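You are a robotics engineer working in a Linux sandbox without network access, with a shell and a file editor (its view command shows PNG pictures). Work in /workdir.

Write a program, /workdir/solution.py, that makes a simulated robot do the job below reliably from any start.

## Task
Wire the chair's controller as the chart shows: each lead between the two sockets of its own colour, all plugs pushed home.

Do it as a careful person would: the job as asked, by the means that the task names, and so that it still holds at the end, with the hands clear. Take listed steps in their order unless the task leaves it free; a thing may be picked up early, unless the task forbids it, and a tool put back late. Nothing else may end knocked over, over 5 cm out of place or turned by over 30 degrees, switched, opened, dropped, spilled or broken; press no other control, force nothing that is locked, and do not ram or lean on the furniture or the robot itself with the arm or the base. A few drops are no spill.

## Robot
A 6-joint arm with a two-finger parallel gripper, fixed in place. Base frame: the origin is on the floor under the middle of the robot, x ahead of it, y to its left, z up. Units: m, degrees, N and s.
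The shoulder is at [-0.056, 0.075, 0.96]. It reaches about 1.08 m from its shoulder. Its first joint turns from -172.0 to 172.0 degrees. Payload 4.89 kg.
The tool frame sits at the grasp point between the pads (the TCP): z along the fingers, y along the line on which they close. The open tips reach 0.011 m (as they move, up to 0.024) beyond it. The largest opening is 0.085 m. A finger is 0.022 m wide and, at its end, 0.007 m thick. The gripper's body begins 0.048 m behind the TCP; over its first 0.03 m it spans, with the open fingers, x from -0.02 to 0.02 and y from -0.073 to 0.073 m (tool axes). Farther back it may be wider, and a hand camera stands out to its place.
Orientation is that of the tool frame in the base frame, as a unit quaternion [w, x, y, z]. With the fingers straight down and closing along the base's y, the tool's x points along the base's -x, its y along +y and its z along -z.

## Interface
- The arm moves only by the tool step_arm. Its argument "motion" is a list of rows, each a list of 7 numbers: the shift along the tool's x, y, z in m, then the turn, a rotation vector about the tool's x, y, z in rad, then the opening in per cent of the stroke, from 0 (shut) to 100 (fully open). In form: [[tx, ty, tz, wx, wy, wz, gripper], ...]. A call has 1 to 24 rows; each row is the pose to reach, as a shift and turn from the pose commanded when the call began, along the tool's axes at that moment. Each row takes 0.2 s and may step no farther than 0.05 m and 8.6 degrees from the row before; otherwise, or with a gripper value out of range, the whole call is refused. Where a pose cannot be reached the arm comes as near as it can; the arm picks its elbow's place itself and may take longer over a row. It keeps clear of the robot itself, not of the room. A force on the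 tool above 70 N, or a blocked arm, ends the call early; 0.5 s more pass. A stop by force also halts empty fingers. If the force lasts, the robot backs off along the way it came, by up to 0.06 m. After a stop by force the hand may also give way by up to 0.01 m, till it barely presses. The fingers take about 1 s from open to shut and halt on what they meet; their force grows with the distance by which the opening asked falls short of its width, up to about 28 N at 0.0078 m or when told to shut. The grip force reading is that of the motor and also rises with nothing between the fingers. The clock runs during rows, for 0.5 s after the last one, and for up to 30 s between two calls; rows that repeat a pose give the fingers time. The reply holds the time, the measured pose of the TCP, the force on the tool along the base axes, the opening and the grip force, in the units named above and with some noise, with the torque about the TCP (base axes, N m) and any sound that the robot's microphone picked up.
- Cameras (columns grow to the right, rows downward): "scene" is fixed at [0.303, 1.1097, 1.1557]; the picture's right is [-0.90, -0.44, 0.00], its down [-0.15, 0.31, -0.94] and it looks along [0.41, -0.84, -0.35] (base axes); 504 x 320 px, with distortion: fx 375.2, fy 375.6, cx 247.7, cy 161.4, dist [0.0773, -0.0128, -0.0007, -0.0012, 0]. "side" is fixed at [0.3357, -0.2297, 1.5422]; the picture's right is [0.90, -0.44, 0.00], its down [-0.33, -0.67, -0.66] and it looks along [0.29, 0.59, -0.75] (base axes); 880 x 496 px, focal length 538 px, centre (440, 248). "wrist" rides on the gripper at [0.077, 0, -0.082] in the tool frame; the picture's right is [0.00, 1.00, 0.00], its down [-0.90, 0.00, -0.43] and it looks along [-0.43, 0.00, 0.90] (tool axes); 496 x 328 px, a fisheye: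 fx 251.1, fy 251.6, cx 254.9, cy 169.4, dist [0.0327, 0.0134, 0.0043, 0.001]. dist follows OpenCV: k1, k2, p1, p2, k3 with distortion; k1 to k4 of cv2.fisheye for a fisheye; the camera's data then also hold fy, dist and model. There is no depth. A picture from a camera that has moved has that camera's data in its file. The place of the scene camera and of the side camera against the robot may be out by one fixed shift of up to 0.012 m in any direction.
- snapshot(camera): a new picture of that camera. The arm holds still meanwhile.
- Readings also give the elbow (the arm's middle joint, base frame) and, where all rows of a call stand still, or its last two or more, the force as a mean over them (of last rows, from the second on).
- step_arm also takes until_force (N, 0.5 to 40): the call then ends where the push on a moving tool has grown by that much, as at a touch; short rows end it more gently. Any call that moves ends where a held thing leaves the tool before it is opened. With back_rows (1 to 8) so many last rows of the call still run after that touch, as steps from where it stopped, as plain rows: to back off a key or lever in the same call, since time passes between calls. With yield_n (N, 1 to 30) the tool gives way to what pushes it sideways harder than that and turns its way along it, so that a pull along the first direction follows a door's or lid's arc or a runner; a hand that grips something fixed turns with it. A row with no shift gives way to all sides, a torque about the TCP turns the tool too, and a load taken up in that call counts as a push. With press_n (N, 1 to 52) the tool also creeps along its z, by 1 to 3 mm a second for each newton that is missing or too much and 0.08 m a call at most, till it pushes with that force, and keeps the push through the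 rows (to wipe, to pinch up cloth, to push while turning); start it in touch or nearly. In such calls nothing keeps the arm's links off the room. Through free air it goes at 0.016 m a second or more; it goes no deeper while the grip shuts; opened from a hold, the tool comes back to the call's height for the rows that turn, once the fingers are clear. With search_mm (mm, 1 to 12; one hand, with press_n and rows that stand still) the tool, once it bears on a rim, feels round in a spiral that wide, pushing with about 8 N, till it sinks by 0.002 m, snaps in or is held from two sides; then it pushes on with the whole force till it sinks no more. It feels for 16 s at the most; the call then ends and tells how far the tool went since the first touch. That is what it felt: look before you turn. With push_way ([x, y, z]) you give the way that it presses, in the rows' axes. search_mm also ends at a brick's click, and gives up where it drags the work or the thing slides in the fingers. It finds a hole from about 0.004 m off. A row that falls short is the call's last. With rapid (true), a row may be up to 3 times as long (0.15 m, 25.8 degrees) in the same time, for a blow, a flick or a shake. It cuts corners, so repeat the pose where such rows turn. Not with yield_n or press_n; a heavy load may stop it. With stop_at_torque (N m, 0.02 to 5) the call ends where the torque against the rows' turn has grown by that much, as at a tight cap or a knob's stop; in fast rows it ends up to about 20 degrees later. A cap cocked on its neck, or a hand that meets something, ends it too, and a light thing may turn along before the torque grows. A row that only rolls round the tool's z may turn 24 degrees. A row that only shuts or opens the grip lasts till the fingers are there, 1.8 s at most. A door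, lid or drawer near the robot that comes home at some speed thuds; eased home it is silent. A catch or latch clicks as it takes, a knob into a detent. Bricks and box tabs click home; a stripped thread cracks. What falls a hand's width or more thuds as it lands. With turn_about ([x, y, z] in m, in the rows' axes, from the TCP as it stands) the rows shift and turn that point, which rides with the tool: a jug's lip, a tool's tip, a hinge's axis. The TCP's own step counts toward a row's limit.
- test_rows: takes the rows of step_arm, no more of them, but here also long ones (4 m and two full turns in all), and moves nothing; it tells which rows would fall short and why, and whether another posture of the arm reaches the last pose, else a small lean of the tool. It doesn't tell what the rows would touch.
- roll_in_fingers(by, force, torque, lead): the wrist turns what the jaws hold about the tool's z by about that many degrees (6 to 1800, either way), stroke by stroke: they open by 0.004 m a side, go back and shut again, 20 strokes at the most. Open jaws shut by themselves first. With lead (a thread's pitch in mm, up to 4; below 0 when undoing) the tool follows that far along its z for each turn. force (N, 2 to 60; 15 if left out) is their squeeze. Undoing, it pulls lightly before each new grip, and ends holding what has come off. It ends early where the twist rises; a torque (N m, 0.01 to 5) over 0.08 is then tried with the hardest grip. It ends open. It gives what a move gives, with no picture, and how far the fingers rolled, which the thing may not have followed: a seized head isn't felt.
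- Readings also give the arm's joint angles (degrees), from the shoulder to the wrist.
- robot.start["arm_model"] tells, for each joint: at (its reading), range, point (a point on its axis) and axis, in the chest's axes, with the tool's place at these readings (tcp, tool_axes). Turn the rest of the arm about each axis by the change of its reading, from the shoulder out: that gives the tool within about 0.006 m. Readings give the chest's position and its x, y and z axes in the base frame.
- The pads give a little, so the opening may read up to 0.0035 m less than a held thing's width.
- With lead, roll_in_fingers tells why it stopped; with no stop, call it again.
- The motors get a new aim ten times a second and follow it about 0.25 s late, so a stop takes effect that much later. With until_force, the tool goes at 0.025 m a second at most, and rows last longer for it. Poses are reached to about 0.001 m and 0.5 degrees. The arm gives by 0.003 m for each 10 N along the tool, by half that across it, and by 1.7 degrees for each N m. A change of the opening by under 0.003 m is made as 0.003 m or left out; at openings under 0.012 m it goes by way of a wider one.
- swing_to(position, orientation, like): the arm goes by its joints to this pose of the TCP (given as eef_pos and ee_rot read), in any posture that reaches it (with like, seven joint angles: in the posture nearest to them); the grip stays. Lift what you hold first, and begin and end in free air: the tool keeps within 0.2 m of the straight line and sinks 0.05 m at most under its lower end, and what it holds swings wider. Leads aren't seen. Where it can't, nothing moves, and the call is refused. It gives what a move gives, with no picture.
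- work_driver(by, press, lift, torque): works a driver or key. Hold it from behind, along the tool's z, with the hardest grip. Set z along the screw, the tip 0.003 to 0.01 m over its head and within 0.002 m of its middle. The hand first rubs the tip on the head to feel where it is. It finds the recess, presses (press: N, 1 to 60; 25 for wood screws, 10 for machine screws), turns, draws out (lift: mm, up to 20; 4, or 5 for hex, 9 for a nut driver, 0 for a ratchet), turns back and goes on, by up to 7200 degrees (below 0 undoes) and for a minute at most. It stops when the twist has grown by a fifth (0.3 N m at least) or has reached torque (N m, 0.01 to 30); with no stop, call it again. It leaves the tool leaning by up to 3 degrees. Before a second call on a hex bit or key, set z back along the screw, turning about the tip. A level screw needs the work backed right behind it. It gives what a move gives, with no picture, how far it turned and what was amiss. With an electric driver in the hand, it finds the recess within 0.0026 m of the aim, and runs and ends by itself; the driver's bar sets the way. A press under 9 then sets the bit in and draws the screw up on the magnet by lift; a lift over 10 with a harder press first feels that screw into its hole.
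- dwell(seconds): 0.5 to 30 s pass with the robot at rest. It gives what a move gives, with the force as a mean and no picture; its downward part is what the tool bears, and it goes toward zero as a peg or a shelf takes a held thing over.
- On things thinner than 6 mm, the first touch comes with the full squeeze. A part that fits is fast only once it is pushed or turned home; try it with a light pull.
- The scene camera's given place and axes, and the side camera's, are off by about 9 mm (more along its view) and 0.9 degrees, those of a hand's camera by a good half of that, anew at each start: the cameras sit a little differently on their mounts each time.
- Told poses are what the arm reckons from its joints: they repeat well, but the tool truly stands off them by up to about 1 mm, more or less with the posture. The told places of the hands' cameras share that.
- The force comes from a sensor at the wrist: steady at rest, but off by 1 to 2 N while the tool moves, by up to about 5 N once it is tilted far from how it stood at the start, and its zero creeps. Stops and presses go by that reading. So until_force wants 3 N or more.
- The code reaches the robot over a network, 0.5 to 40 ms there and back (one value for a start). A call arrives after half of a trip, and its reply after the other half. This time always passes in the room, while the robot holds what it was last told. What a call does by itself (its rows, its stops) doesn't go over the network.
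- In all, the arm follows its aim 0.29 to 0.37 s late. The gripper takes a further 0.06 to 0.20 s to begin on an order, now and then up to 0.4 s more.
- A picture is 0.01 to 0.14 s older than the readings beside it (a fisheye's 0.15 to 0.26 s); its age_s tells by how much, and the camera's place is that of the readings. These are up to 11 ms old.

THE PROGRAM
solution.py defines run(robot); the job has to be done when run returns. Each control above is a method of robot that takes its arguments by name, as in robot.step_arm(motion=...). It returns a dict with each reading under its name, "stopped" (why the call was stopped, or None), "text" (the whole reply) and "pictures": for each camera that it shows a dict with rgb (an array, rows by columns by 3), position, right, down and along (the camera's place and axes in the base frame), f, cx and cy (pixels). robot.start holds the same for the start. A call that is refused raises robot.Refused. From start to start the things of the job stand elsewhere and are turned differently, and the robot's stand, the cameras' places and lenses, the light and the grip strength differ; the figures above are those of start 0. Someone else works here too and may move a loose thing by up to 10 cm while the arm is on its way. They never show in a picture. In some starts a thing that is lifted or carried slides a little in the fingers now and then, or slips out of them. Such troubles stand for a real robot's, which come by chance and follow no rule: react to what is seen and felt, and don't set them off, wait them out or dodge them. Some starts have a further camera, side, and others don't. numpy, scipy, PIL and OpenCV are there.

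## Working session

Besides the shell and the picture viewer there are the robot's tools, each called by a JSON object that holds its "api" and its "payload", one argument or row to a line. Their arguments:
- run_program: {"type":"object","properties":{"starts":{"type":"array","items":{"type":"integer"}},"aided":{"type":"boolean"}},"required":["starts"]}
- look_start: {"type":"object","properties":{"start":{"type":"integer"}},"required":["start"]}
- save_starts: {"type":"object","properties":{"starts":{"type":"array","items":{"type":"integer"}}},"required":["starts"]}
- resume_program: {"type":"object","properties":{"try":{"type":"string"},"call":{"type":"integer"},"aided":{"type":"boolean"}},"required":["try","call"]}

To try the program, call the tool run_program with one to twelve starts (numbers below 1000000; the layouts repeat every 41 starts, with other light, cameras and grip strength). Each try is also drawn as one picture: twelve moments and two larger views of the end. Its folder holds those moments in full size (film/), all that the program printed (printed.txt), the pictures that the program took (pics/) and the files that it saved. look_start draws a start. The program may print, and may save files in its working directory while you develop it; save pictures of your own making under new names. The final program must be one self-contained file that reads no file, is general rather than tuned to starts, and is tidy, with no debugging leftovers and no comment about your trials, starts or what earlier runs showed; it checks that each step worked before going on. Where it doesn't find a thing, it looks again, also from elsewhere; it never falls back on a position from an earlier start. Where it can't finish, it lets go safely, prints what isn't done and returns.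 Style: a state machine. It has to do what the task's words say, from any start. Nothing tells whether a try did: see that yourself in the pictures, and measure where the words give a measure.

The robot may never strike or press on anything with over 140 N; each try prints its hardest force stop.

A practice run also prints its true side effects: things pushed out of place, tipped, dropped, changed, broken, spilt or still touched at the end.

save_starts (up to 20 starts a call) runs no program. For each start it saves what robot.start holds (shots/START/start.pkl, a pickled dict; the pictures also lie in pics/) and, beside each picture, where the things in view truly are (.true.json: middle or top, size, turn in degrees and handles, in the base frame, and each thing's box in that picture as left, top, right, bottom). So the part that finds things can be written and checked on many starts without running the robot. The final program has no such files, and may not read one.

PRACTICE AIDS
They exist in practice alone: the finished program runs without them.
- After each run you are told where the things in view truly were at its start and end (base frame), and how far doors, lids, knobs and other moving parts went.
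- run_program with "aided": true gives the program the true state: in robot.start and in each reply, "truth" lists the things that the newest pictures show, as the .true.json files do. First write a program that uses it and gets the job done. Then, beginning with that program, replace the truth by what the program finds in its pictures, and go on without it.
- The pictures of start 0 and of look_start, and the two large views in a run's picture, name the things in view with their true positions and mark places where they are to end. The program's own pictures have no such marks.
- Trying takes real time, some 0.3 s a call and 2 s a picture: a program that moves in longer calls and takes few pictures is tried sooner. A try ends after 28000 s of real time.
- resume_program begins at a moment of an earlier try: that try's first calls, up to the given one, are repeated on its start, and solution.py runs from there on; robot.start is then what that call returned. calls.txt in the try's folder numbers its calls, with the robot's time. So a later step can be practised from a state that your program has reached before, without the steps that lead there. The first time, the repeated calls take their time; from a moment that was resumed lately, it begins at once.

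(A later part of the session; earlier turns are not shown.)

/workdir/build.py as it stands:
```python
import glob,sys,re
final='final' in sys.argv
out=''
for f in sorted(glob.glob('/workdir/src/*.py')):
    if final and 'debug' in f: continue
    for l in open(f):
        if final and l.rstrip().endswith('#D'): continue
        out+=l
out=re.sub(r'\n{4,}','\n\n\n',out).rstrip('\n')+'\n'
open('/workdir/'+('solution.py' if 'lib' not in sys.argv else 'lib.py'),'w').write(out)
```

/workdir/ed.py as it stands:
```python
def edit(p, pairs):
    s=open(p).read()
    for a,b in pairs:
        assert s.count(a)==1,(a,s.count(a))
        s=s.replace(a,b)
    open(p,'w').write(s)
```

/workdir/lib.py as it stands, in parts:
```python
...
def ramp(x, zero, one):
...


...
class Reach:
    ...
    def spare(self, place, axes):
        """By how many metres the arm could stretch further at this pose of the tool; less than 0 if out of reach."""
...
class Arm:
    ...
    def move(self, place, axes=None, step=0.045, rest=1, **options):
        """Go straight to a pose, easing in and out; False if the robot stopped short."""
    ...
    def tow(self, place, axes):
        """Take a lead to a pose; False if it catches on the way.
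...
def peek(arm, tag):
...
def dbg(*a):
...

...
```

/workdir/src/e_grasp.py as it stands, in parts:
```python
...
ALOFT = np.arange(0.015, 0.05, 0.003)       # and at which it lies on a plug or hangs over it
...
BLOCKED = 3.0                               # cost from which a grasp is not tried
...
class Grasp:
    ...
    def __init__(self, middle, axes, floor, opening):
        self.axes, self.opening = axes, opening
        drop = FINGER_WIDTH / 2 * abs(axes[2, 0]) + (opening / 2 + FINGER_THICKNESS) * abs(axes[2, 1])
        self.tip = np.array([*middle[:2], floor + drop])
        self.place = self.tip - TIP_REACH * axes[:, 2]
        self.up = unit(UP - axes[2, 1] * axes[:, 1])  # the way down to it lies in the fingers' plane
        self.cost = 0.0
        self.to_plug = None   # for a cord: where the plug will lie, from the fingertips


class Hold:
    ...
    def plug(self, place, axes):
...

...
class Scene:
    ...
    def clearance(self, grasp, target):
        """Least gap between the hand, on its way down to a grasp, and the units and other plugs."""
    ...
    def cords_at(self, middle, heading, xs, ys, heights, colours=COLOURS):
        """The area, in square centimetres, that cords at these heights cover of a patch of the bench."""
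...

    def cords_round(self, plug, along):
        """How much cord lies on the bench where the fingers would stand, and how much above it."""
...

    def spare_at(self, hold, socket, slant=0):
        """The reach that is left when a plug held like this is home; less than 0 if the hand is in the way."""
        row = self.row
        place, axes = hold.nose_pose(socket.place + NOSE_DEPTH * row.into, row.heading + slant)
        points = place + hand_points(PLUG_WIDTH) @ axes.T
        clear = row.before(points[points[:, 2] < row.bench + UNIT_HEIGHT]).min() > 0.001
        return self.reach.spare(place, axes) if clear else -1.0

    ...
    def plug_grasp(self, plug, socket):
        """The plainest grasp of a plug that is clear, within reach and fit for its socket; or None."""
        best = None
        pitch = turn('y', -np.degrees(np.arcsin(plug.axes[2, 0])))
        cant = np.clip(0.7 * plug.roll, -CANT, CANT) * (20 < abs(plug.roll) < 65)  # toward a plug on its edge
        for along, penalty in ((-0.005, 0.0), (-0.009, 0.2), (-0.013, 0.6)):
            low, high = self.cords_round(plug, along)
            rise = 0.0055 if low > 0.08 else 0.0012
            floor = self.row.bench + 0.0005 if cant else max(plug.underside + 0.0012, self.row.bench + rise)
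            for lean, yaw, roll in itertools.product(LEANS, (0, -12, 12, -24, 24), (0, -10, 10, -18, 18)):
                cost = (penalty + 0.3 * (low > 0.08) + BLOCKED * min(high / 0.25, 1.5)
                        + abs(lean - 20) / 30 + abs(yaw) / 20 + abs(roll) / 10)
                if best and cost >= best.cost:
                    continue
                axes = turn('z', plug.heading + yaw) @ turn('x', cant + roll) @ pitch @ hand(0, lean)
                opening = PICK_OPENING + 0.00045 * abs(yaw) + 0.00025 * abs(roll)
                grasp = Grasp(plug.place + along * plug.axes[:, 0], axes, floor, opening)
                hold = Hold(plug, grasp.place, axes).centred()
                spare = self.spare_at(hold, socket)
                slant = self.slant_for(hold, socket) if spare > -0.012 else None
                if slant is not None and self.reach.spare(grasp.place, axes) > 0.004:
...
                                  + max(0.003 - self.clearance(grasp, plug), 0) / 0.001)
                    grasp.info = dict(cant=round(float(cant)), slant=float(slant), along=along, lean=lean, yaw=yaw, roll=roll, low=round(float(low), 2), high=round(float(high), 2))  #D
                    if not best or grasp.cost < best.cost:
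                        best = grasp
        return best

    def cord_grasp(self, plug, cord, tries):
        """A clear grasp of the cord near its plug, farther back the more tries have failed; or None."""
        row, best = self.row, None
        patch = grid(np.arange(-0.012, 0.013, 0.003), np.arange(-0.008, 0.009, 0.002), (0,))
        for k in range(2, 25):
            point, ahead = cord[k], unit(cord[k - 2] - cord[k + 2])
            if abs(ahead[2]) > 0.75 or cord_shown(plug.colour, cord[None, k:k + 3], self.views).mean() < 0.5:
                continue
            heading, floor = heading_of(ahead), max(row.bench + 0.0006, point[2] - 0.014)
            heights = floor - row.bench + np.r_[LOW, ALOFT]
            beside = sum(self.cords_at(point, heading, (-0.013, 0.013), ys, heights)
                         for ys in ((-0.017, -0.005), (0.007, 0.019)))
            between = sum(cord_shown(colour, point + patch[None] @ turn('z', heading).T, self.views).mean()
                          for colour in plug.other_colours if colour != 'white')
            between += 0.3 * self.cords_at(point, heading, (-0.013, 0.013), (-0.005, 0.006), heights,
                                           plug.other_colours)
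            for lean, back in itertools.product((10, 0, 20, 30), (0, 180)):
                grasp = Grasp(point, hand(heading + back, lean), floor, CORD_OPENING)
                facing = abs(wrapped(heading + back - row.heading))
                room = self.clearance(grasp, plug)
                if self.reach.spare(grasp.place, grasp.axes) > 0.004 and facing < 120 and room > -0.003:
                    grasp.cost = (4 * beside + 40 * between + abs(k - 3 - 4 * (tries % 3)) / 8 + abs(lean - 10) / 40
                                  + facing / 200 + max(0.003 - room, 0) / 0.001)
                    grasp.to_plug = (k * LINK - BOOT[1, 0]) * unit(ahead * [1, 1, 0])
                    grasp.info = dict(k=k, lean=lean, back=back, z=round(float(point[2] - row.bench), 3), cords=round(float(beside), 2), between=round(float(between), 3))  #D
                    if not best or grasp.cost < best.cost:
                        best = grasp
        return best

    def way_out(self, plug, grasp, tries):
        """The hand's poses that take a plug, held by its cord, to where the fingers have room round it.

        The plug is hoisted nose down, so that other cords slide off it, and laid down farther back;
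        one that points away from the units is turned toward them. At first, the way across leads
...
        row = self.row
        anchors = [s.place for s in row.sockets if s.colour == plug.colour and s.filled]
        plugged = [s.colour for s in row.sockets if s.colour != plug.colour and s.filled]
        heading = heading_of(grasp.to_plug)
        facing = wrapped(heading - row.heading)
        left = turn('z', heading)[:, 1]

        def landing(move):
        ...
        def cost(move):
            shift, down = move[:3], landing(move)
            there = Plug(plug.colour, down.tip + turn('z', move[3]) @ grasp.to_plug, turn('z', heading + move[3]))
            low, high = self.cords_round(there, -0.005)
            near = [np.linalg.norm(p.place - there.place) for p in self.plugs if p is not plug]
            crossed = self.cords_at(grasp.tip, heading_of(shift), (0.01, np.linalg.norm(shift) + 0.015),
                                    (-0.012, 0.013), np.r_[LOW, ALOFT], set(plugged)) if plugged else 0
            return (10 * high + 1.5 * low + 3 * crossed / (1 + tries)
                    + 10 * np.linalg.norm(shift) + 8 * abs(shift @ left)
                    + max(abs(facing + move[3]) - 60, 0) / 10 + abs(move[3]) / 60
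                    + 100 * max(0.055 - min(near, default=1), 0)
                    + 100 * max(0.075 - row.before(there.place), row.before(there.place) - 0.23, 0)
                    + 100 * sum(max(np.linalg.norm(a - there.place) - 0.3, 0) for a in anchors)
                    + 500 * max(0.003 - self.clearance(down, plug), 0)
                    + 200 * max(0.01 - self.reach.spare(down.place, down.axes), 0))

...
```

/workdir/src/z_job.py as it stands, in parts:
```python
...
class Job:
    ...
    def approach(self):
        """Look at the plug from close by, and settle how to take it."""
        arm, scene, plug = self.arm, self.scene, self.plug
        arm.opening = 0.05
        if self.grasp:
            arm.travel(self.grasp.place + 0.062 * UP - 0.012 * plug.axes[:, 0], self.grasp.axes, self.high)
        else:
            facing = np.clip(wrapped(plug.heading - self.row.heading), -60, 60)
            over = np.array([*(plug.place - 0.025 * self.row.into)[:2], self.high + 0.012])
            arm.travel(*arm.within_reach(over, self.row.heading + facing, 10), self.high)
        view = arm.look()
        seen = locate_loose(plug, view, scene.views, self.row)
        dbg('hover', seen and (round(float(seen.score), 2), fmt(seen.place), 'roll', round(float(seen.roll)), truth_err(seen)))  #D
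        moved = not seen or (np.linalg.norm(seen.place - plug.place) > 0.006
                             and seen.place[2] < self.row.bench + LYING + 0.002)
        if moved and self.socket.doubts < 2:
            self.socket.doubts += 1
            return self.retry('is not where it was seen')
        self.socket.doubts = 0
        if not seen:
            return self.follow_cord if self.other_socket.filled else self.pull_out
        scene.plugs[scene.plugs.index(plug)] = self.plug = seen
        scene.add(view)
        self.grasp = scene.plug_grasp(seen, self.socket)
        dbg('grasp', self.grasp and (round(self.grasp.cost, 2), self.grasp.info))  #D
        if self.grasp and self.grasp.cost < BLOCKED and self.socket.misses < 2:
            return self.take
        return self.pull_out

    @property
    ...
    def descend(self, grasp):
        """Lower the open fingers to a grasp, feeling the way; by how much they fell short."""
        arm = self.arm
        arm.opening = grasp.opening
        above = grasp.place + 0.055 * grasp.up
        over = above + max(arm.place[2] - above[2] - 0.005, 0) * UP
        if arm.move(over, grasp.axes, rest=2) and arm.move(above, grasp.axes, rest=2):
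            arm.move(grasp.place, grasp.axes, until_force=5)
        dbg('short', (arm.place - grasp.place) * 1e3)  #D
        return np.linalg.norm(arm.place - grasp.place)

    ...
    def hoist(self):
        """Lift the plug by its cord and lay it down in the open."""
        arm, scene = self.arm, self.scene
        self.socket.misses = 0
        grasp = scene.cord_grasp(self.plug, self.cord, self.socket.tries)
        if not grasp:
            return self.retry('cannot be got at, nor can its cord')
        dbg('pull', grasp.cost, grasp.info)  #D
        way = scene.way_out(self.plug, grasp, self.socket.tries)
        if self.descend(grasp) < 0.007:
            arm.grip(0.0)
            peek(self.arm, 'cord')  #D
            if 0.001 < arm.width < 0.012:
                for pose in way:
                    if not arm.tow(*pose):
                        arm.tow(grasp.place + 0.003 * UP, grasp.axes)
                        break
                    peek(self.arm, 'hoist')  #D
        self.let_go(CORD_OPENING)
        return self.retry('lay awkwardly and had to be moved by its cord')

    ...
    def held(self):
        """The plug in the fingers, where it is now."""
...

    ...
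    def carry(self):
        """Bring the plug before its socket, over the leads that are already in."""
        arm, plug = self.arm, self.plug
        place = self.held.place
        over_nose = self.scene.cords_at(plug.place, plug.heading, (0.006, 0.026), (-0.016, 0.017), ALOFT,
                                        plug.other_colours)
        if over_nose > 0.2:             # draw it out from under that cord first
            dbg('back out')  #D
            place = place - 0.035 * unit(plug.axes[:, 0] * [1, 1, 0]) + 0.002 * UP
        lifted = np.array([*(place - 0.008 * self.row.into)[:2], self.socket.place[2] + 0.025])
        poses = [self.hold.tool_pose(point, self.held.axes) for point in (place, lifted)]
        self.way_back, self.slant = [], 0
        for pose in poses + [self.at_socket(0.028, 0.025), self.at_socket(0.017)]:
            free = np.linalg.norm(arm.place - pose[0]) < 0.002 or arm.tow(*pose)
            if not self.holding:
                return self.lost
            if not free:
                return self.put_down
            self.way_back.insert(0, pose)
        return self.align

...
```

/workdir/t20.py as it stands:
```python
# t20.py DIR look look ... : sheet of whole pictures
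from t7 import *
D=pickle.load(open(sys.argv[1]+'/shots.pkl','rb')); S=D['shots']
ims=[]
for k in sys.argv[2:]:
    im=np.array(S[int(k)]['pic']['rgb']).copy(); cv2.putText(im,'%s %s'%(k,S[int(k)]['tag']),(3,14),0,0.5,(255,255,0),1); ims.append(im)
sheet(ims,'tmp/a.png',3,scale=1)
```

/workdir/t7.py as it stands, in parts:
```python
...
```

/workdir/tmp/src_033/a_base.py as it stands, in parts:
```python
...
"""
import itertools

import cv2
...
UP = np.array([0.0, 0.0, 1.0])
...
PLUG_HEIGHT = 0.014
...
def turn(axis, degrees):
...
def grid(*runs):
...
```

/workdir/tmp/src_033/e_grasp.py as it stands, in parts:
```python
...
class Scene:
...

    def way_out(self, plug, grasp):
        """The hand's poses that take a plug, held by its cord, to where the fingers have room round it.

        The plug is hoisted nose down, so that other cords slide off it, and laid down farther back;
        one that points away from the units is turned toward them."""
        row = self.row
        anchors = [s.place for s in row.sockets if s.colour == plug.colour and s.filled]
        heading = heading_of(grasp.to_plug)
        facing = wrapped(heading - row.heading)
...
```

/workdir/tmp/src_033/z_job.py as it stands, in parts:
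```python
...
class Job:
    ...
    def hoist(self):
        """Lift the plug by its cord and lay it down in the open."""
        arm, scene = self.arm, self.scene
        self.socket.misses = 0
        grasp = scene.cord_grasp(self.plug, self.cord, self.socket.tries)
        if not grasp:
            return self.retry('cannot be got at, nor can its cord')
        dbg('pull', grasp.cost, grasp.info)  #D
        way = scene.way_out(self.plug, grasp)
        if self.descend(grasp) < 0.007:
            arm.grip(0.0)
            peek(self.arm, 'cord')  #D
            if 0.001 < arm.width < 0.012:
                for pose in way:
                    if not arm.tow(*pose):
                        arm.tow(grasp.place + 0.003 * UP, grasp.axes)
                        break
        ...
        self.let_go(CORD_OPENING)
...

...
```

```bash
cd /workdir && cp -r src tmp/src_037 && python3 - <<'E'
from ed import edit
edit('src/e_grasp.py',[
("""        self.cost = 0.0
        self.to_plug = None   # for a cord: where the plug will lie, from the fingertips
""","""        self.cost = self.cover = 0.0  # cover is the part of the cost that is due to cords over the plug
        self.entry = np.zeros(3)      # where the hand comes down, from the grasp
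        self.to_plug = None           # for a cord: where the plug will lie, from the fingertips

    def moved(self, shift):
        other = copy.copy(self)
        other.tip, other.place = self.tip + shift, self.place + shift
        return other
"""),
("""    def spare_at(self, hold, socket, slant=0):
""","""    def over_nose(self, plug):
        return self.cords_at(plug.place, plug.heading, (0.006, 0.026), (-0.016, 0.017), ALOFT, plug.other_colours)

    def spare_at(self, hold, socket, slant=0):
"""),
("""            floor = self.row.bench + 0.0005 if cant else max(plug.underside + 0.0012, self.row.bench + rise)
""","""            floor = self.row.bench + 0.0005 if cant else max(plug.underside + 0.0012, self.row.bench + rise)
            cover = BLOCKED * min(high / 0.25, 1.5)
"""),
("""                cost = (penalty + 0.3 * (low > 0.08) + BLOCKED * min(high / 0.25, 1.5)
                        + abs(lean - 20) / 30 + abs(yaw) / 20 + abs(roll) / 10)
""","""                cost = penalty + 0.3 * (low > 0.08) + cover + abs(lean - 20) / 30 + abs(yaw) / 20 + abs(roll) / 10
"""),
("""                    grasp.cost = (cost + 0.4 * ramp(spare, 0.018, 0.008) + abs(slant) / 8
                                  + max(0.003 - self.clearance(grasp, plug), 0) / 0.001)
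""","""                    room = self.clearance(grasp, plug)
                    grasp.cover = cover + (cover > BLOCKED) * 1.5 * ramp(room, 0.018, 0.003)
                    grasp.cost = (cost - cover + grasp.cover + 0.4 * ramp(spare, 0.018, 0.008) + abs(slant) / 8
                                  + max(0.003 - room, 0) / 0.001)
"""),
("""    def cord_grasp(self, plug, cord, tries):
""","""    def way_in(self, plug, grasp):
        \"\"\"For a plug under a cord: where the hand can come down freely, to brush that cord aside; or None.

        Along the plug the fingers pass at its flanks, and across it they pass over its top.\"\"\"
        along = (grasp.tip - plug.place) @ plug.axes[:, 0]
        options = []
        for ahead, aside in grid(np.arange(-5, 3) * 0.015, np.arange(-3, 4) * 0.015):
            shift = turn('z', plug.heading) @ [ahead, aside, 0]
            low, high = self.cords_round(plug.moved(shift), along)
            high += self.over_nose(plug.moved(shift))
            entry = shift + (PLUG_HEIGHT + 0.001 if aside else 0.001) * UP
            steps = [grasp.moved(entry - share * shift) for share in (0, 0.33, 0.67)]
            if high < 0.25 and all(min(self.clearance(step, plug), self.reach.spare(step.place, step.axes)) > 0.002
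                                   for step in steps):
                options.append((6 * high + (0.7 if aside else 2 * low) + 20 * np.linalg.norm(shift), entry))
        dbg('way in', len(options), options and min(options, key=lambda option: option[0]))  #D
        return min(options, key=lambda option: option[0])[1] if options else None

    def cord_grasp(self, plug, cord, tries):
"""),
("3 * crossed / (1 + tries)","3 * crossed"),
("def way_out(self, plug, grasp, tries):","def way_out(self, plug, grasp):"),
("""toward them. At first, the way across leads
        that are plugged in is avoided, for a tug pulls them out.""","""toward them. The way across leads
        that are plugged in is avoided, for a tug pulls them out."""),
])
edit('src/a_base.py',[("import itertools\n","import copy\nimport itertools\n")])
edit('src/z_job.py',[
("scene.way_out(self.plug, grasp, self.socket.tries)","scene.way_out(self.plug, grasp)"),
("""        self.grasp = scene.plug_grasp(seen, self.socket)
        dbg('grasp', self.grasp and (round(self.grasp.cost, 2), self.grasp.info))  #D
        if self.grasp and self.grasp.cost < BLOCKED and self.socket.misses < 2:
            return self.take
        return self.pull_out
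""","""        self.grasp = grasp = scene.plug_grasp(seen, self.socket)
        dbg('grasp', self.grasp and (round(self.grasp.cost, 2), self.grasp.info))  #D
        if not grasp or grasp.cost - grasp.cover >= BLOCKED or self.socket.misses >= 2:
            return self.pull_out
        if grasp.cost >= BLOCKED:
            grasp.entry = scene.way_in(seen, grasp)
        return self.pull_out if grasp.entry is None else self.take
"""),
("""        above = grasp.place + 0.055 * grasp.up
        over = above + max(arm.place[2] - above[2] - 0.005, 0) * UP
        if arm.move(over, grasp.axes, rest=2) and arm.move(above, grasp.axes, rest=2):
            arm.move(grasp.place, grasp.axes, until_force=5)
""","""        above = grasp.place + grasp.entry + 0.055 * grasp.up
        over = above + max(arm.place[2] - above[2] - 0.005, 0) * UP
        way = [grasp.entry, grasp.entry * UP] if grasp.entry.any() else []
        if arm.move(over, grasp.axes, rest=2) and arm.move(above, grasp.axes, rest=2):
            for shift in way + [0.0]:
                if not arm.move(grasp.place + shift, grasp.axes, until_force=5):
                    break
                if way: peek(self.arm, 'entry')  #D
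"""),
("""                        arm.tow(grasp.place + 0.003 * UP, grasp.axes)
""","""                        arm.tow(grasp.place + (arm.place - grasp.place) * [0.6, 0.6, 0] + 0.005 * UP, grasp.axes)
"""),
("""        place = self.held.place
        over_nose = self.scene.cords_at(plug.place, plug.heading, (0.006, 0.026), (-0.016, 0.017), ALOFT,
                                        plug.other_colours)
        if over_nose > 0.2:             # draw it out from under that cord first
            dbg('back out')  #D
""","""        place = self.held.place
        if self.grasp.entry.any():      # first draw it out from under the cord
            place = place + self.grasp.entry * [1, 1, 0] + 0.002 * UP
        elif self.scene.over_nose(plug) > 0.2:
            dbg('back out')  #D
"""),
("""            if not self.holding:
                return self.lost
            if not free:
""","""            if self.grasp.entry.any(): peek(self.arm, 'out')  #D
            if not self.holding:
                return self.lost
            if not free:
"""),
])
E
python3 build.py lib && python3 mkres.py 037_start220 242; sed -n '240,246p' runs/037_start220/calls.txt | cut -c1-120
```

```text
[('white', True), ('green', True), ('yellow', True), ('white', True), ('yellow', True), ('green', False), ('blue', False), ('red', True), ('red', True), ('blue', False)]
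240 368.7 s step_arm
241 368.8 s snapshot
242 369.9 s step_arm
243 371.6 s step_arm
244 371.7 s snapshot
245 373.8 s step_arm
246 373.8 s snapshot
```

{"api": "resume_program", "payload": {
  "try": "037_start220",
  "call": 242,
  "aided": true
}}

```text
start 220: the program ran to its end; ended at 561 s after 140 calls; force stops 0; side effects: none; picture: runs/038_start220/film.png
truly, at the start (base frame, m): red lead middle [0.536, 0.362, 0.743]; red plug middle [0.653, 0.299, 0.747], turned -95.0 degrees; red plug middle [0.662, 0.403, 0.747], turned -95.0 degrees; blue lead middle [0.572, 0.512, 0.743]; blue plug middle [0.687, 0.446, 0.747], turned -97.0 degrees; blue plug middle [0.7, 0.549, 0.747], turned -97.0 degrees; yellow lead middle [0.609, 0.192, 0.745]; yellow plug middle [0.713, 0.277, 0.747], turned -66.0 degrees; yellow plug middle [0.736, 0.187, 0.747], turned -73.0 degrees; green lead middle [0.632, 0.092, 0.743]; green plug middle [0.762, 0.089, 0.747], turned -115.0 degrees; green plug middle [0.723, -0.005, 0.747], turned -112.0 degrees; white lead middle [0.515, 0.003, 0.743]; white plug middle [0.638, 0.054, 0.747], turned -88.0 degrees; white plug middle [0.635, -0.051, 0.747], turned -92.0 degrees
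truly, at the end (base frame, m): red lead middle [0.68, 0.338, 0.761]; red plug middle [0.8, 0.284, 0.782], turned -90.0 degrees; red plug middle [0.8, 0.395, 0.782], turned -90.0 degrees; blue lead middle [0.704, 0.389, 0.771]; blue plug middle [0.8, 0.243, 0.782], turned -90.0 degrees; blue plug middle [0.8, 0.535, 0.782], turned -90.0 degrees; yellow lead middle [0.681, 0.096, 0.761]; yellow plug middle [0.8, 0.158, 0.782], turned -90.0 degrees; yellow plug middle [0.8, 0.035, 0.782], turned -90.0 degrees; green lead middle [0.701, 0.058, 0.764]; green plug middle [0.8, 0.2, 0.782], turned -90.0 degrees; green plug middle [0.8, -0.058, 0.782], turned -90.0 degrees; white lead middle [0.699, -0.007, 0.763]; white plug middle [0.8, 0.116, 0.782], turned -90.0 degrees; white plug middle [0.8, -0.15, 0.782], turned -91.0 degrees
A white plug may have come loose.
A white plug is not home.
All leads are wired.
2 561
```

```bash
cd /workdir && sed -n '/STATE approach/,/STATE scan/p' runs/038_start220/log.txt | head -52 | cut -c1-170 | sed 's/  */ /g'; python3 t20.py runs/038_start220 4 5 6 7 8 9 10 11 12
```

```text
STATE approach 378.1
 mv 9 t 382. [0.7342, 0.0937, 0.867] err [ 0. -0.4 1. ] [-0.1 0.3 0.2] F [ 0.3 1.1 -0.4] w 0.05 
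 mv 10 t 383.3 [0.7344, 0.0938, 0.8281] err [ 0.2 -0.3 0.1] [-0. -0.2 -0.4] F [ 1.3 0.8 -0.2] w 0.05 
 look 4 hover call 11
 # hover (0.73, '[0.7675 0.091 0.7462]', 'roll', 0, 'err [ 1.4 1.1 -0.8][ 0.4 -0.4 0.3]')
 # grasp (np.float64(6.55), {'cant': 0, 'slant': 0.0, 'along': -0.013, 'lean': 20, 'yaw': 0, 'roll': 0, 'low': 0.0, 'high': 1.71})
 # way in 2 (np.float64(1.610820393249937), array([-0.01839971, -0.02804373, 0.015 ]))
STATE take 383.3
 mv 12 t 385.4 [0.7288, 0.0658, 0.8361] err [0.6 0.4 0.1] [0.1 0. 0.1] F [ 0.8 0.8 -0.6] w 0.0281 
 mv 13 t 386.9 [0.7276, 0.0657, 0.8359] err [-0.6 0.3 -0.1] [0.1 0. 0.2] F [ 0.9 0.8 -0.8] w 0.0281 
 mv 14 t 390. [0.728, 0.0651, 0.781] err [-0.2 -0.3 0. ] [-0.3 -0.1 -0.1] F [1.2 1.1 0. ] w 0.0281 {'until_force': 5} 
 look 5 entry call 15
 mv 16 t 392.3 [0.7462, 0.093, 0.7805] err [-0.4 -0.4 -0.5] [-0.3 0. -0.1] F [-1.1 -1.9 -0.3] w 0.0276 {'until_force': 5} 
 look 6 entry call 17
 mv 18 t 393.8 [0.7469, 0.093, 0.7663] err [ 0.3 -0.4 0.3] [ 0.3 0.2 -0.1] F [ 0.6 -1.1 1.3] w 0.0276 {'until_force': 5} 
 look 7 entry call 19
 # short [ 0.3463 -0.4363 0.3241]
 mv 20 t 395.6 [0.7466, 0.0937, 0.7665] err [-0.3 0.7 0.2] [0. 0. 0.] F [ 0.8 -0.1 0.5] w 0.02 
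 look 8 grip call 21
STATE carry 395.6
 mv 22 t 397.7 [0.7288, 0.0656, 0.7685] err [ 0.6 -0.1 0. ] [-0. 0. 0.] F [ 1.1 1.1 -1. ] w 0.02 {'until_force': 4.5} 
 look 9 out call 23
 mv 24 t 400.8 [0.7202, 0.0656, 0.8263] err [-0. -0.1 -0.6] [-0. -0.1 0. ] F [ 1.3 1.2 -1.8] w 0.02 {'until_force': 4.5} 
 look 10 out call 25
 mv 26 t 407. [0.7519, 0.2008, 0.8271] err [0.1 0.2 0. ] [ 0. -0.1 -0.1] F [ 0.8 0.2 -0.4] w 0.02 {'until_force': 4.5} 
 look 11 out call 27
 mv 28 t 408.9 [0.7625, 0.2003, 0.8019] err [-0.3 -0.3 -0.2] [0. 0. 0.5] F [ 0.9 0.7 -0.4] w 0.02 {'until_force': 4.5} 
 look 12 out call 29
STATE align 408.9
 look 13 held call 30
 # in hand 0.8828 [ 0.0283 0.1781 -0.0063] [-0.0464 0.1888 -0.0806] err [ 1.4 0.7 -0.6][-0. 0.2 0.4]
 # slant 0
 mv 31 t 410.6 [0.7645, 0.2008, 0.8017] err [-0.2 0.4 -0.3] [-0.2 0.2 -0.1] F [ 0.6 0.4 -0.3] w 0.02 
STATE insert 410.6
 mv 32 t 412.1 [0.7766, 0.2004, 0.8018] err [-5.1 -0. -0.2] [-0.1 0.5 0. ] F [ 0.3 1.3 -0.8] w 0.02 {'until_force': 12} ["stopped in row 3: the force on the tool c
 # probe gap 3.4391 False
STATE push 412.1
 mv 33 t 413.6 [0.7821, 0.2007, 0.8017] err [-8.9 0.3 -0.1] [-0.1 1.3 -0. ] F [-27.7 -1.4 4. ] w 0.02 {'until_force': 32} ['heard: snap']
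 # push gap -1.6025 True [-27.7 -1.4 4. ]
STATE release 413.6
 mv 34 t 414.9 [0.782, 0.2007, 0.8015] err [ 4. 0. -0.2] [ 0. -0.3 0. ] F [-15.5 -0.6 1.7] w 0.02 
 mv 35 t 416.9 [0.782, 0.2007, 0.8016] err [0. 0. 0.1] [0.1 0.1 0.1] F [ 0.4 0.8 -0.3] w 0.03 
 mv 36 t 418.6 [0.7859, 0.2005, 0.8518] err [ 3.9 -0.2 0.2] [ 0.1 -1. -0.1] F [ 0.8 0.5 -0.7] w 0.03 
STATE inspect 418.6
 mv 37 t 419.9 [0.7757, 0.2006, 0.8561] err [-0.1 -0. -0.5] [-0. -0.2 0.1] F [ 1.3 1. -0.5] w 0.05 
 look 14 seat call 38
 # seat green (0.82, 'gap', 0.8, -0.3, 'err [ 0.1 0.9 -0.4][-0.1 -0.1 -0.3]')
STATE scan 419.9
STATE approach 430.2
 mv 48 t 434.2 [0.6642, 0.4499, 0.8663] err [1.2 1.1 0.3] [0.1 0. 0.1] F [ 1.4 0.3 -0.6] w 0.05 
 mv 49 t 435.5 [0.6633, 0.4482, 0.8281] err [ 0.3 -0.6 0.2] [0.2 0. 0.1] F [ 1.1 1. -0.4] w 0.05 
 look 19 hover call 50
```

View /workdir/tmp/a.png

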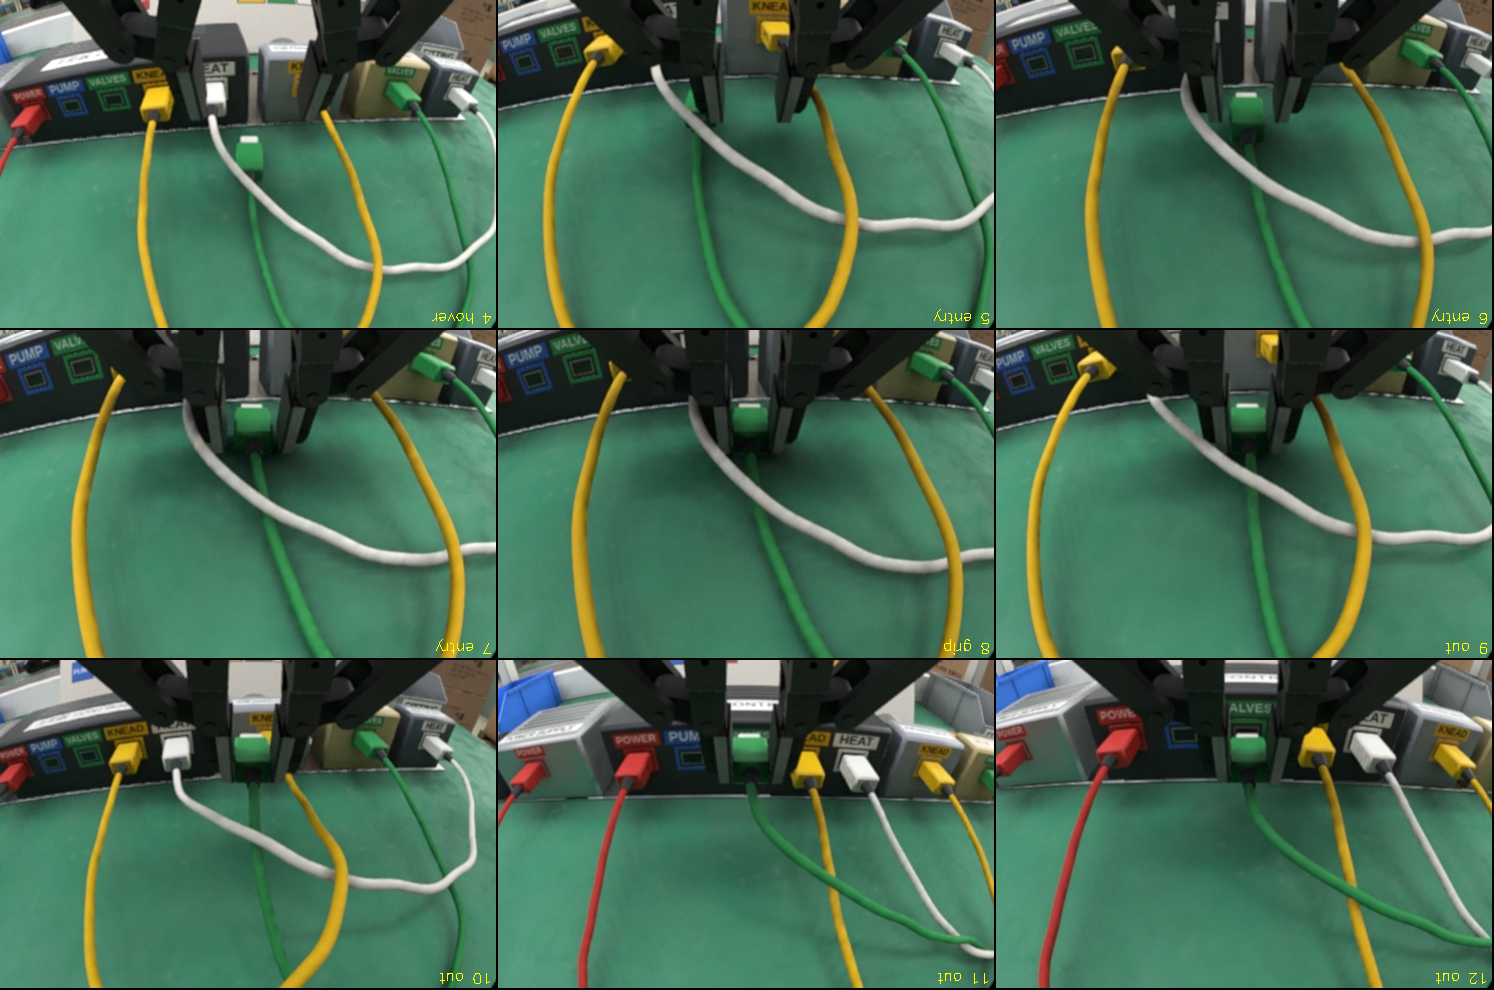

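```bash
cd /workdir && python3 build.py
```

```text
(no output)
```

{"api": "run_program", "payload": {
  "starts": [209,210,213,219,261,223,224,144],
  "aided": true
}}

```text
start 209: the program ran to its end; ended at 588 s after 439 calls; force stops 0; side effects: none; picture: runs/039_start209/film.png
truly, at the start (base frame, m): red lead middle [0.466, 0.285, 0.743]; red plug middle [0.594, 0.251, 0.747], turned -82.0 degrees; red plug middle [0.579, 0.354, 0.747], turned -82.0 degrees; blue lead middle [0.544, 0.495, 0.743]; blue plug middle [0.663, 0.437, 0.747], turned -93.0 degrees; blue plug middle [0.668, 0.541, 0.747], turned -93.0 degrees; yellow lead middle [0.469, 0.245, 0.744]; yellow plug middle [0.584, 0.312, 0.747], turned -83.0 degrees; yellow plug middle [0.597, 0.209, 0.747], turned -83.0 degrees; green lead middle [0.533, 0.104, 0.743]; green plug middle [0.65, 0.167, 0.747], turned -85.0 degrees; green plug middle [0.659, 0.064, 0.747], turned -85.0 degrees; white lead middle [0.401, 0.091, 0.743]; white plug middle [0.534, 0.095, 0.747], turned -111.0 degrees; white plug middle [0.495, -0.002, 0.747], turned -112.0 degrees
truly, at the end (base frame, m): red lead middle [0.58, 0.392, 0.763]; red plug middle [0.7, 0.334, 0.782], turned -90.0 degrees; red plug middle [0.7, 0.445, 0.782], turned -90.0 degrees; blue lead middle [0.605, 0.439, 0.765]; blue plug middle [0.7, 0.292, 0.782], turned -90.0 degrees; blue plug middle [0.7, 0.585, 0.782], turned -90.0 degrees; yellow lead middle [0.581, 0.156, 0.763]; yellow plug middle [0.7, 0.208, 0.782], turned -90.0 degrees; yellow plug middle [0.7, 0.085, 0.782], turned -90.0 degrees; green lead middle [0.596, 0.121, 0.765]; green plug middle [0.7, 0.25, 0.782], turned -90.0 degrees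; green plug middle [0.7, -0.008, 0.782], turned -90.0 degrees; white lead middle [0.597, 0.032, 0.766]; white plug middle [0.7, 0.166, 0.782], turned -89.0 degrees; white plug middle [0.7, -0.1, 0.782], turned -91.0 degrees; limit switch middle [0.993, 0.709, 0.753], turned -92.0 degrees
A yellow plug was put down, to be taken afresh.
A green plug may have come loose.
A green plug may have come loose.
A green plug may have come loose.
A green plug is not home.
All leads are wired.
5 588

start 210: the program ran to its end; ended at 568 s after 371 calls; force stops 0; side effects: none; picture: runs/039_start210/film.png
truly, at the start (base frame, m): red lead middle [0.622, 0.448, 0.743]; red plug middle [0.754, 0.439, 0.747], turned -71.0 degrees; red plug middle [0.72, 0.537, 0.747], turned -71.0 degrees; blue lead middle [0.539, 0.584, 0.743]; blue plug middle [0.672, 0.589, 0.747], turned -65.0 degrees; blue plug middle [0.628, 0.683, 0.747], turned -65.0 degrees; yellow lead middle [0.593, 0.32, 0.743]; yellow plug middle [0.729, 0.334, 0.747], turned -107.0 degrees; yellow plug middle [0.688, 0.235, 0.747], turned -101.0 degrees; green lead middle [0.519, 0.236, 0.744]; green plug middle [0.648, 0.286, 0.747], turned -91.0 degrees; green plug middle [0.633, 0.175, 0.747], turned -94.0 degrees; white lead middle [0.653, -0.095, 0.743]; white plug middle [0.774, -0.039, 0.747], turned -88.0 degrees; white plug middle [0.777, -0.143, 0.747], turned -88.0 degrees
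truly, at the end (base frame, m): red lead middle [0.68, 0.438, 0.762]; red plug middle [0.8, 0.384, 0.782], turned -90.0 degrees; red plug middle [0.8, 0.495, 0.782], turned -90.0 degrees; blue lead middle [0.704, 0.489, 0.771]; blue plug middle [0.8, 0.342, 0.782], turned -91.0 degrees; blue plug middle [0.8, 0.635, 0.782], turned -90.0 degrees; yellow lead middle [0.681, 0.2, 0.761]; yellow plug middle [0.8, 0.258, 0.782], turned -90.0 degrees; yellow plug middle [0.8, 0.135, 0.782], turned -90.0 degrees; green lead middle [0.695, 0.172, 0.769]; green plug middle [0.8, 0.3, 0.782], turned -90.0 degrees; green plug middle [0.8, 0.042, 0.783], turned -91.0 degrees; white lead middle [0.697, 0.083, 0.767]; white plug middle [0.8, 0.216, 0.782], turned -89.0 degrees; white plug middle [0.8, -0.05, 0.782], turned -90.0 degrees; wiring chart middle [1.069, 0.4, 0.873], turned -83.0 degrees
All leads are wired.
0 568

start 213: the program ran to its end; ended at 553 s after 387 calls; force stops 0; side effects: none; picture: runs/039_start213/film.png
truly, at the start (base frame, m): red lead middle [0.494, 0.44, 0.743]; red plug middle [0.601, 0.361, 0.747], turned -104.0 degrees; red plug middle [0.625, 0.462, 0.747], turned -104.0 degrees; blue lead middle [0.599, 0.531, 0.743]; blue plug middle [0.707, 0.443, 0.747], turned -97.0 degrees; blue plug middle [0.72, 0.546, 0.747], turned -97.0 degrees; yellow lead middle [0.571, 0.234, 0.743]; yellow plug middle [0.673, 0.311, 0.747], turned -72.0 degrees; yellow plug middle [0.705, 0.212, 0.747], turned -72.0 degrees; green lead middle [0.488, 0.07, 0.743]; green plug middle [0.582, 0.164, 0.747], turned -68.0 degrees; green plug middle [0.621, 0.067, 0.747], turned -68.0 degrees; white lead middle [0.595, -0.176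, 0.743]; white plug middle [0.689, -0.082, 0.747], turned -68.0 degrees; white plug middle [0.727, -0.179, 0.747], turned -69.0 degrees
truly, at the end (base frame, m): red lead middle [0.63, 0.386, 0.762]; red plug middle [0.75, 0.334, 0.782], turned -90.0 degrees; red plug middle [0.75, 0.445, 0.782], turned -90.0 degrees; blue lead middle [0.655, 0.447, 0.768]; blue plug middle [0.75, 0.292, 0.782], turned -90.0 degrees; blue plug middle [0.75, 0.585, 0.782], turned -90.0 degrees; yellow lead middle [0.631, 0.152, 0.762]; yellow plug middle [0.75, 0.208, 0.782], turned -90.0 degrees; yellow plug middle [0.75, 0.085, 0.782], turned -90.0 degrees; green lead middle [0.645, 0.122, 0.766]; green plug middle [0.75, 0.25, 0.782], turned -89.0 degrees; green plug middle [0.75, -0.008, 0.782], turned -90.0 degrees; white lead middle [0.646, 0.034, 0.769]; white plug middle [0.75, 0.166, 0.782], turned -90.0 degrees; white plug middle [0.75, -0.1, 0.782], turned -90.0 degrees; limit switch middle [0.956, 0.752, 0.753], turned -90.0 degrees
A blue plug may have come loose.
A blue plug is not home.
All leads are wired.
2 553

start 219: the program ran to its end; ended at 501 s after 354 calls; force stops 0; side effects: none; picture: runs/039_start219/film.png
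truly, at the start (base frame, m): red lead middle [0.504, 0.381, 0.743]; red plug middle [0.61, 0.301, 0.747], turned -104.0 degrees; red plug middle [0.635, 0.402, 0.747], turned -104.0 degrees; blue lead middle [0.505, 0.564, 0.743]; blue plug middle [0.633, 0.53, 0.747], turned -82.0 degrees; blue plug middle [0.618, 0.633, 0.747], turned -82.0 degrees; yellow lead middle [0.467, 0.143, 0.745]; yellow plug middle [0.555, 0.243, 0.747], turned -65.0 degrees; yellow plug middle [0.6, 0.149, 0.747], turned -64.0 degrees; green lead middle [0.546, 0.131, 0.743]; green plug middle [0.665, 0.188, 0.747], turned -88.0 degrees; green plug middle [0.67, 0.084, 0.747], turned -89.0 degrees; white lead middle [0.42, 0.028, 0.743]; white plug middle [0.555, 0.029, 0.747], turned -108.0 degrees; white plug middle [0.511, -0.065, 0.747], turned -114.0 degrees
truly, at the end (base frame, m): red lead middle [0.58, 0.337, 0.761]; red plug middle [0.7, 0.284, 0.782], turned -90.0 degrees; red plug middle [0.7, 0.395, 0.782], turned -90.0 degrees; blue lead middle [0.604, 0.389, 0.771]; blue plug middle [0.7, 0.242, 0.782], turned -90.0 degrees; blue plug middle [0.7, 0.535, 0.782], turned -90.0 degrees; yellow lead middle [0.581, 0.095, 0.762]; yellow plug middle [0.7, 0.158, 0.782], turned -90.0 degrees; yellow plug middle [0.7, 0.035, 0.782], turned -90.0 degrees; green lead middle [0.597, 0.071, 0.76]; green plug middle [0.7, 0.2, 0.782], turned -90.0 degrees; green plug middle [0.7, -0.058, 0.782], turned -90.0 degrees; white lead middle [0.598, -0.016, 0.764]; white plug middle [0.7, 0.116, 0.782], turned -90.0 degrees; white plug middle [0.7, -0.15, 0.782], turned -90.0 degrees; limit switch middle [0.993, 0.659, 0.753], turned -92.0 degrees
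All leads are wired.
0 501

start 261: the program ran to its end; ended at 581 s after 389 calls; force stops 0; side effects: none; picture: runs/039_start261/film.png
truly, at the start (base frame, m): red lead middle [0.536, 0.362, 0.743]; red plug middle [0.653, 0.299, 0.747], turned -95.0 degrees; red plug middle [0.662, 0.403, 0.747], turned -95.0 degrees; blue lead middle [0.572, 0.512, 0.743]; blue plug middle [0.687, 0.446, 0.747], turned -97.0 degrees; blue plug middle [0.7, 0.549, 0.747], turned -97.0 degrees; yellow lead middle [0.609, 0.192, 0.745]; yellow plug middle [0.713, 0.277, 0.747], turned -66.0 degrees; yellow plug middle [0.736, 0.187, 0.747], turned -73.0 degrees; green lead middle [0.632, 0.092, 0.743]; green plug middle [0.762, 0.089, 0.747], turned -115.0 degrees; green plug middle [0.723, -0.005, 0.747], turned -112.0 degrees; white lead middle [0.515, 0.003, 0.743]; white plug middle [0.638, 0.054, 0.747], turned -88.0 degrees; white plug middle [0.635, -0.051, 0.747], turned -92.0 degrees
truly, at the end (base frame, m): red lead middle [0.68, 0.338, 0.761]; red plug middle [0.8, 0.284, 0.782], turned -90.0 degrees; red plug middle [0.8, 0.395, 0.782], turned -90.0 degrees; blue lead middle [0.704, 0.389, 0.771]; blue plug middle [0.8, 0.243, 0.782], turned -90.0 degrees; blue plug middle [0.8, 0.536, 0.782], turned -90.0 degrees; yellow lead middle [0.681, 0.096, 0.762]; yellow plug middle [0.8, 0.158, 0.782], turned -90.0 degrees; yellow plug middle [0.8, 0.036, 0.782], turned -90.0 degrees; green lead middle [0.701, 0.058, 0.765]; green plug middle [0.8, 0.2, 0.782], turned -90.0 degrees; green plug middle [0.8, -0.058, 0.782], turned -90.0 degrees; white lead middle [0.699, -0.006, 0.763]; white plug middle [0.799, 0.116, 0.782], turned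 -89.0 degrees; white plug middle [0.8, -0.15, 0.782], turned -91.0 degrees; limit switch middle [1.006, 0.702, 0.753], turned -90.0 degrees
All leads are wired.
0 581

start 223: the program ran to its end; ended at 650 s after 447 calls; force stops 1, the hardest at 70 N; side effects: none; picture: runs/039_start223/film.png
truly, at the start (base frame, m): red lead middle [0.595, 0.319, 0.743]; red plug middle [0.709, 0.247, 0.747], turned -98.0 degrees; red plug middle [0.723, 0.35, 0.747], turned -98.0 degrees; blue lead middle [0.637, 0.592, 0.743]; blue plug middle [0.738, 0.507, 0.747], turned -107.0 degrees; blue plug middle [0.769, 0.606, 0.747], turned -107.0 degrees; yellow lead middle [0.582, 0.229, 0.745]; yellow plug middle [0.687, 0.304, 0.747], turned -83.0 degrees; yellow plug middle [0.717, 0.196, 0.747], turned -80.0 degrees; green lead middle [0.569, 0.092, 0.746]; green plug middle [0.618, 0.225, 0.747], turned -38.0 degrees; green plug middle [0.673, 0.146, 0.748], turned -32.0 degrees; white lead middle [0.573, 0.049, 0.743]; white plug middle [0.705, 0.068, 0.747], turned -104.0 degrees; white plug middle [0.677, -0.031, 0.747], turned -105.0 degrees
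truly, at the end (base frame, m): red lead middle [0.68, 0.387, 0.761]; red plug middle [0.8, 0.334, 0.782], turned -90.0 degrees; red plug middle [0.8, 0.445, 0.782], turned -90.0 degrees; blue lead middle [0.704, 0.439, 0.771]; blue plug middle [0.8, 0.293, 0.782], turned -90.0 degrees; blue plug middle [0.8, 0.586, 0.782], turned -90.0 degrees; yellow lead middle [0.692, 0.116, 0.762]; yellow plug middle [0.8, 0.209, 0.782], turned -90.0 degrees; yellow plug middle [0.8, 0.085, 0.782], turned -89.0 degrees; green lead middle [0.695, 0.123, 0.767]; green plug middle [0.8, 0.25, 0.782], turned -90.0 degrees; green plug middle [0.8, -0.007, 0.782], turned -91.0 degrees; white lead middle [0.698, 0.033, 0.761]; white plug middle [0.8, 0.166, 0.782], turned -89.0 degrees; white plug middle [0.8, -0.099, 0.782], turned -91.0 degrees; limit switch middle [1.006, 0.752, 0.753], turned -90.0 degrees
A green plug is not where it was seen.
A green plug is not where it was seen.
A green plug lay awkwardly and had to be moved by its cord.
A yellow plug may have come loose.
A yellow plug is not home.
All leads are wired.
5 650

start 224: the program ran to its end; ended at 632 s after 439 calls; force stops 0; side effects: none; picture: runs/039_start224/film.png
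truly, at the start (base frame, m): red lead middle [0.679, 0.467, 0.743]; red plug middle [0.805, 0.426, 0.747], turned -85.0 degrees; red plug middle [0.797, 0.529, 0.747], turned -85.0 degrees; blue lead middle [0.526, 0.506, 0.74]; blue plug middle [0.656, 0.477, 0.747], turned -80.0 degrees; blue plug middle [0.636, 0.58, 0.747], turned -80.0 degrees; yellow lead middle [0.632, 0.298, 0.743]; yellow plug middle [0.755, 0.347, 0.747], turned -92.0 degrees; yellow plug middle [0.752, 0.243, 0.747], turned -92.0 degrees; green lead middle [0.691, 0.137, 0.743]; green plug middle [0.814, 0.187, 0.747], turned -91.0 degrees; green plug middle [0.812, 0.083, 0.747], turned -91.0 degrees; white lead middle [0.591, 0.021, 0.744]; white plug middle [0.691, 0.107, 0.747], turned -71.0 degrees; white plug middle [0.723, 0.011, 0.747], turned -71.0 degrees
truly, at the end (base frame, m): red lead middle [0.73, 0.436, 0.761]; red plug middle [0.85, 0.384, 0.782], turned -90.0 degrees; red plug middle [0.85, 0.495, 0.782], turned -90.0 degrees; blue lead middle [0.754, 0.489, 0.771]; blue plug middle [0.85, 0.342, 0.782], turned -90.0 degrees; blue plug middle [0.85, 0.635, 0.782], turned -89.0 degrees; yellow lead middle [0.731, 0.197, 0.761]; yellow plug middle [0.85, 0.258, 0.782], turned -90.0 degrees; yellow plug middle [0.85, 0.135, 0.782], turned -89.0 degrees; green lead middle [0.745, 0.173, 0.765]; green plug middle [0.85, 0.3, 0.782], turned -90.0 degrees; green plug middle [0.85, 0.042, 0.782], turned -91.0 degrees; white lead middle [0.746, 0.084, 0.769]; white plug middle [0.85, 0.216, 0.782], turned -90.0 degrees; white plug middle [0.85, -0.05, 0.782], turned -90.0 degrees; limit switch middle [1.056, 0.802, 0.753], turned -90.0 degrees
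A white plug was missed by the fingers.
A white plug was put down, to be taken afresh.
A white plug lay awkwardly and had to be moved by its cord.
All leads are wired.
3 632

start 144: the program ran to its end; ended at 745 s after 597 calls; force stops 0; side effects: none; picture: runs/039_start144/film.png
truly, at the start (base frame, m): red lead middle [0.625, 0.505, 0.745]; red plug middle [0.71, 0.408, 0.747], turned -118.0 degrees; red plug middle [0.759, 0.5, 0.747], turned -118.0 degrees; blue lead middle [0.498, 0.56, 0.742]; blue plug middle [0.603, 0.479, 0.747], turned -105.0 degrees; blue plug middle [0.629, 0.58, 0.747], turned -105.0 degrees; yellow lead middle [0.619, 0.303, 0.743]; yellow plug middle [0.75, 0.328, 0.747], turned -102.0 degrees; yellow plug middle [0.727, 0.226, 0.747], turned -102.0 degrees; green lead middle [0.604, 0.147, 0.743]; green plug middle [0.732, 0.182, 0.747], turned -98.0 degrees; green plug middle [0.718, 0.079, 0.747], turned -95.0 degrees; white lead middle [0.552, 0.054, 0.745]; white plug middle [0.666, 0.125, 0.747], turned -82.0 degrees; white plug middle [0.68, 0.02, 0.747], turned -82.0 degrees
truly, at the end (base frame, m): red lead middle [0.682, 0.434, 0.761]; red plug middle [0.8, 0.384, 0.782], turned -90.0 degrees; red plug middle [0.8, 0.495, 0.782], turned -90.0 degrees; blue lead middle [0.704, 0.489, 0.77]; blue plug middle [0.8, 0.342, 0.782], turned -90.0 degrees; blue plug middle [0.8, 0.635, 0.782], turned -90.0 degrees; yellow lead middle [0.681, 0.191, 0.761]; yellow plug middle [0.8, 0.258, 0.782], turned -90.0 degrees; yellow plug middle [0.8, 0.135, 0.782], turned -90.0 degrees; green lead middle [0.696, 0.173, 0.764]; green plug middle [0.8, 0.3, 0.782], turned -90.0 degrees; green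 plug middle [0.8, 0.042, 0.782], turned -90.0 degrees; white lead middle [0.697, 0.085, 0.767]; white plug middle [0.8, 0.216, 0.782], turned -90.0 degrees; white plug middle [0.8, -0.05, 0.782], turned -90.0 degrees
A green plug was put down, to be taken afresh.
A green plug was put down, to be taken afresh.
A green plug lay awkwardly and had to be moved by its cord.
A yellow plug may have come loose.
A yellow plug is not home.
A blue plug was missed by the fingers.
A yellow plug is no longer seen in its socket.
All leads are wired.
6 745
```

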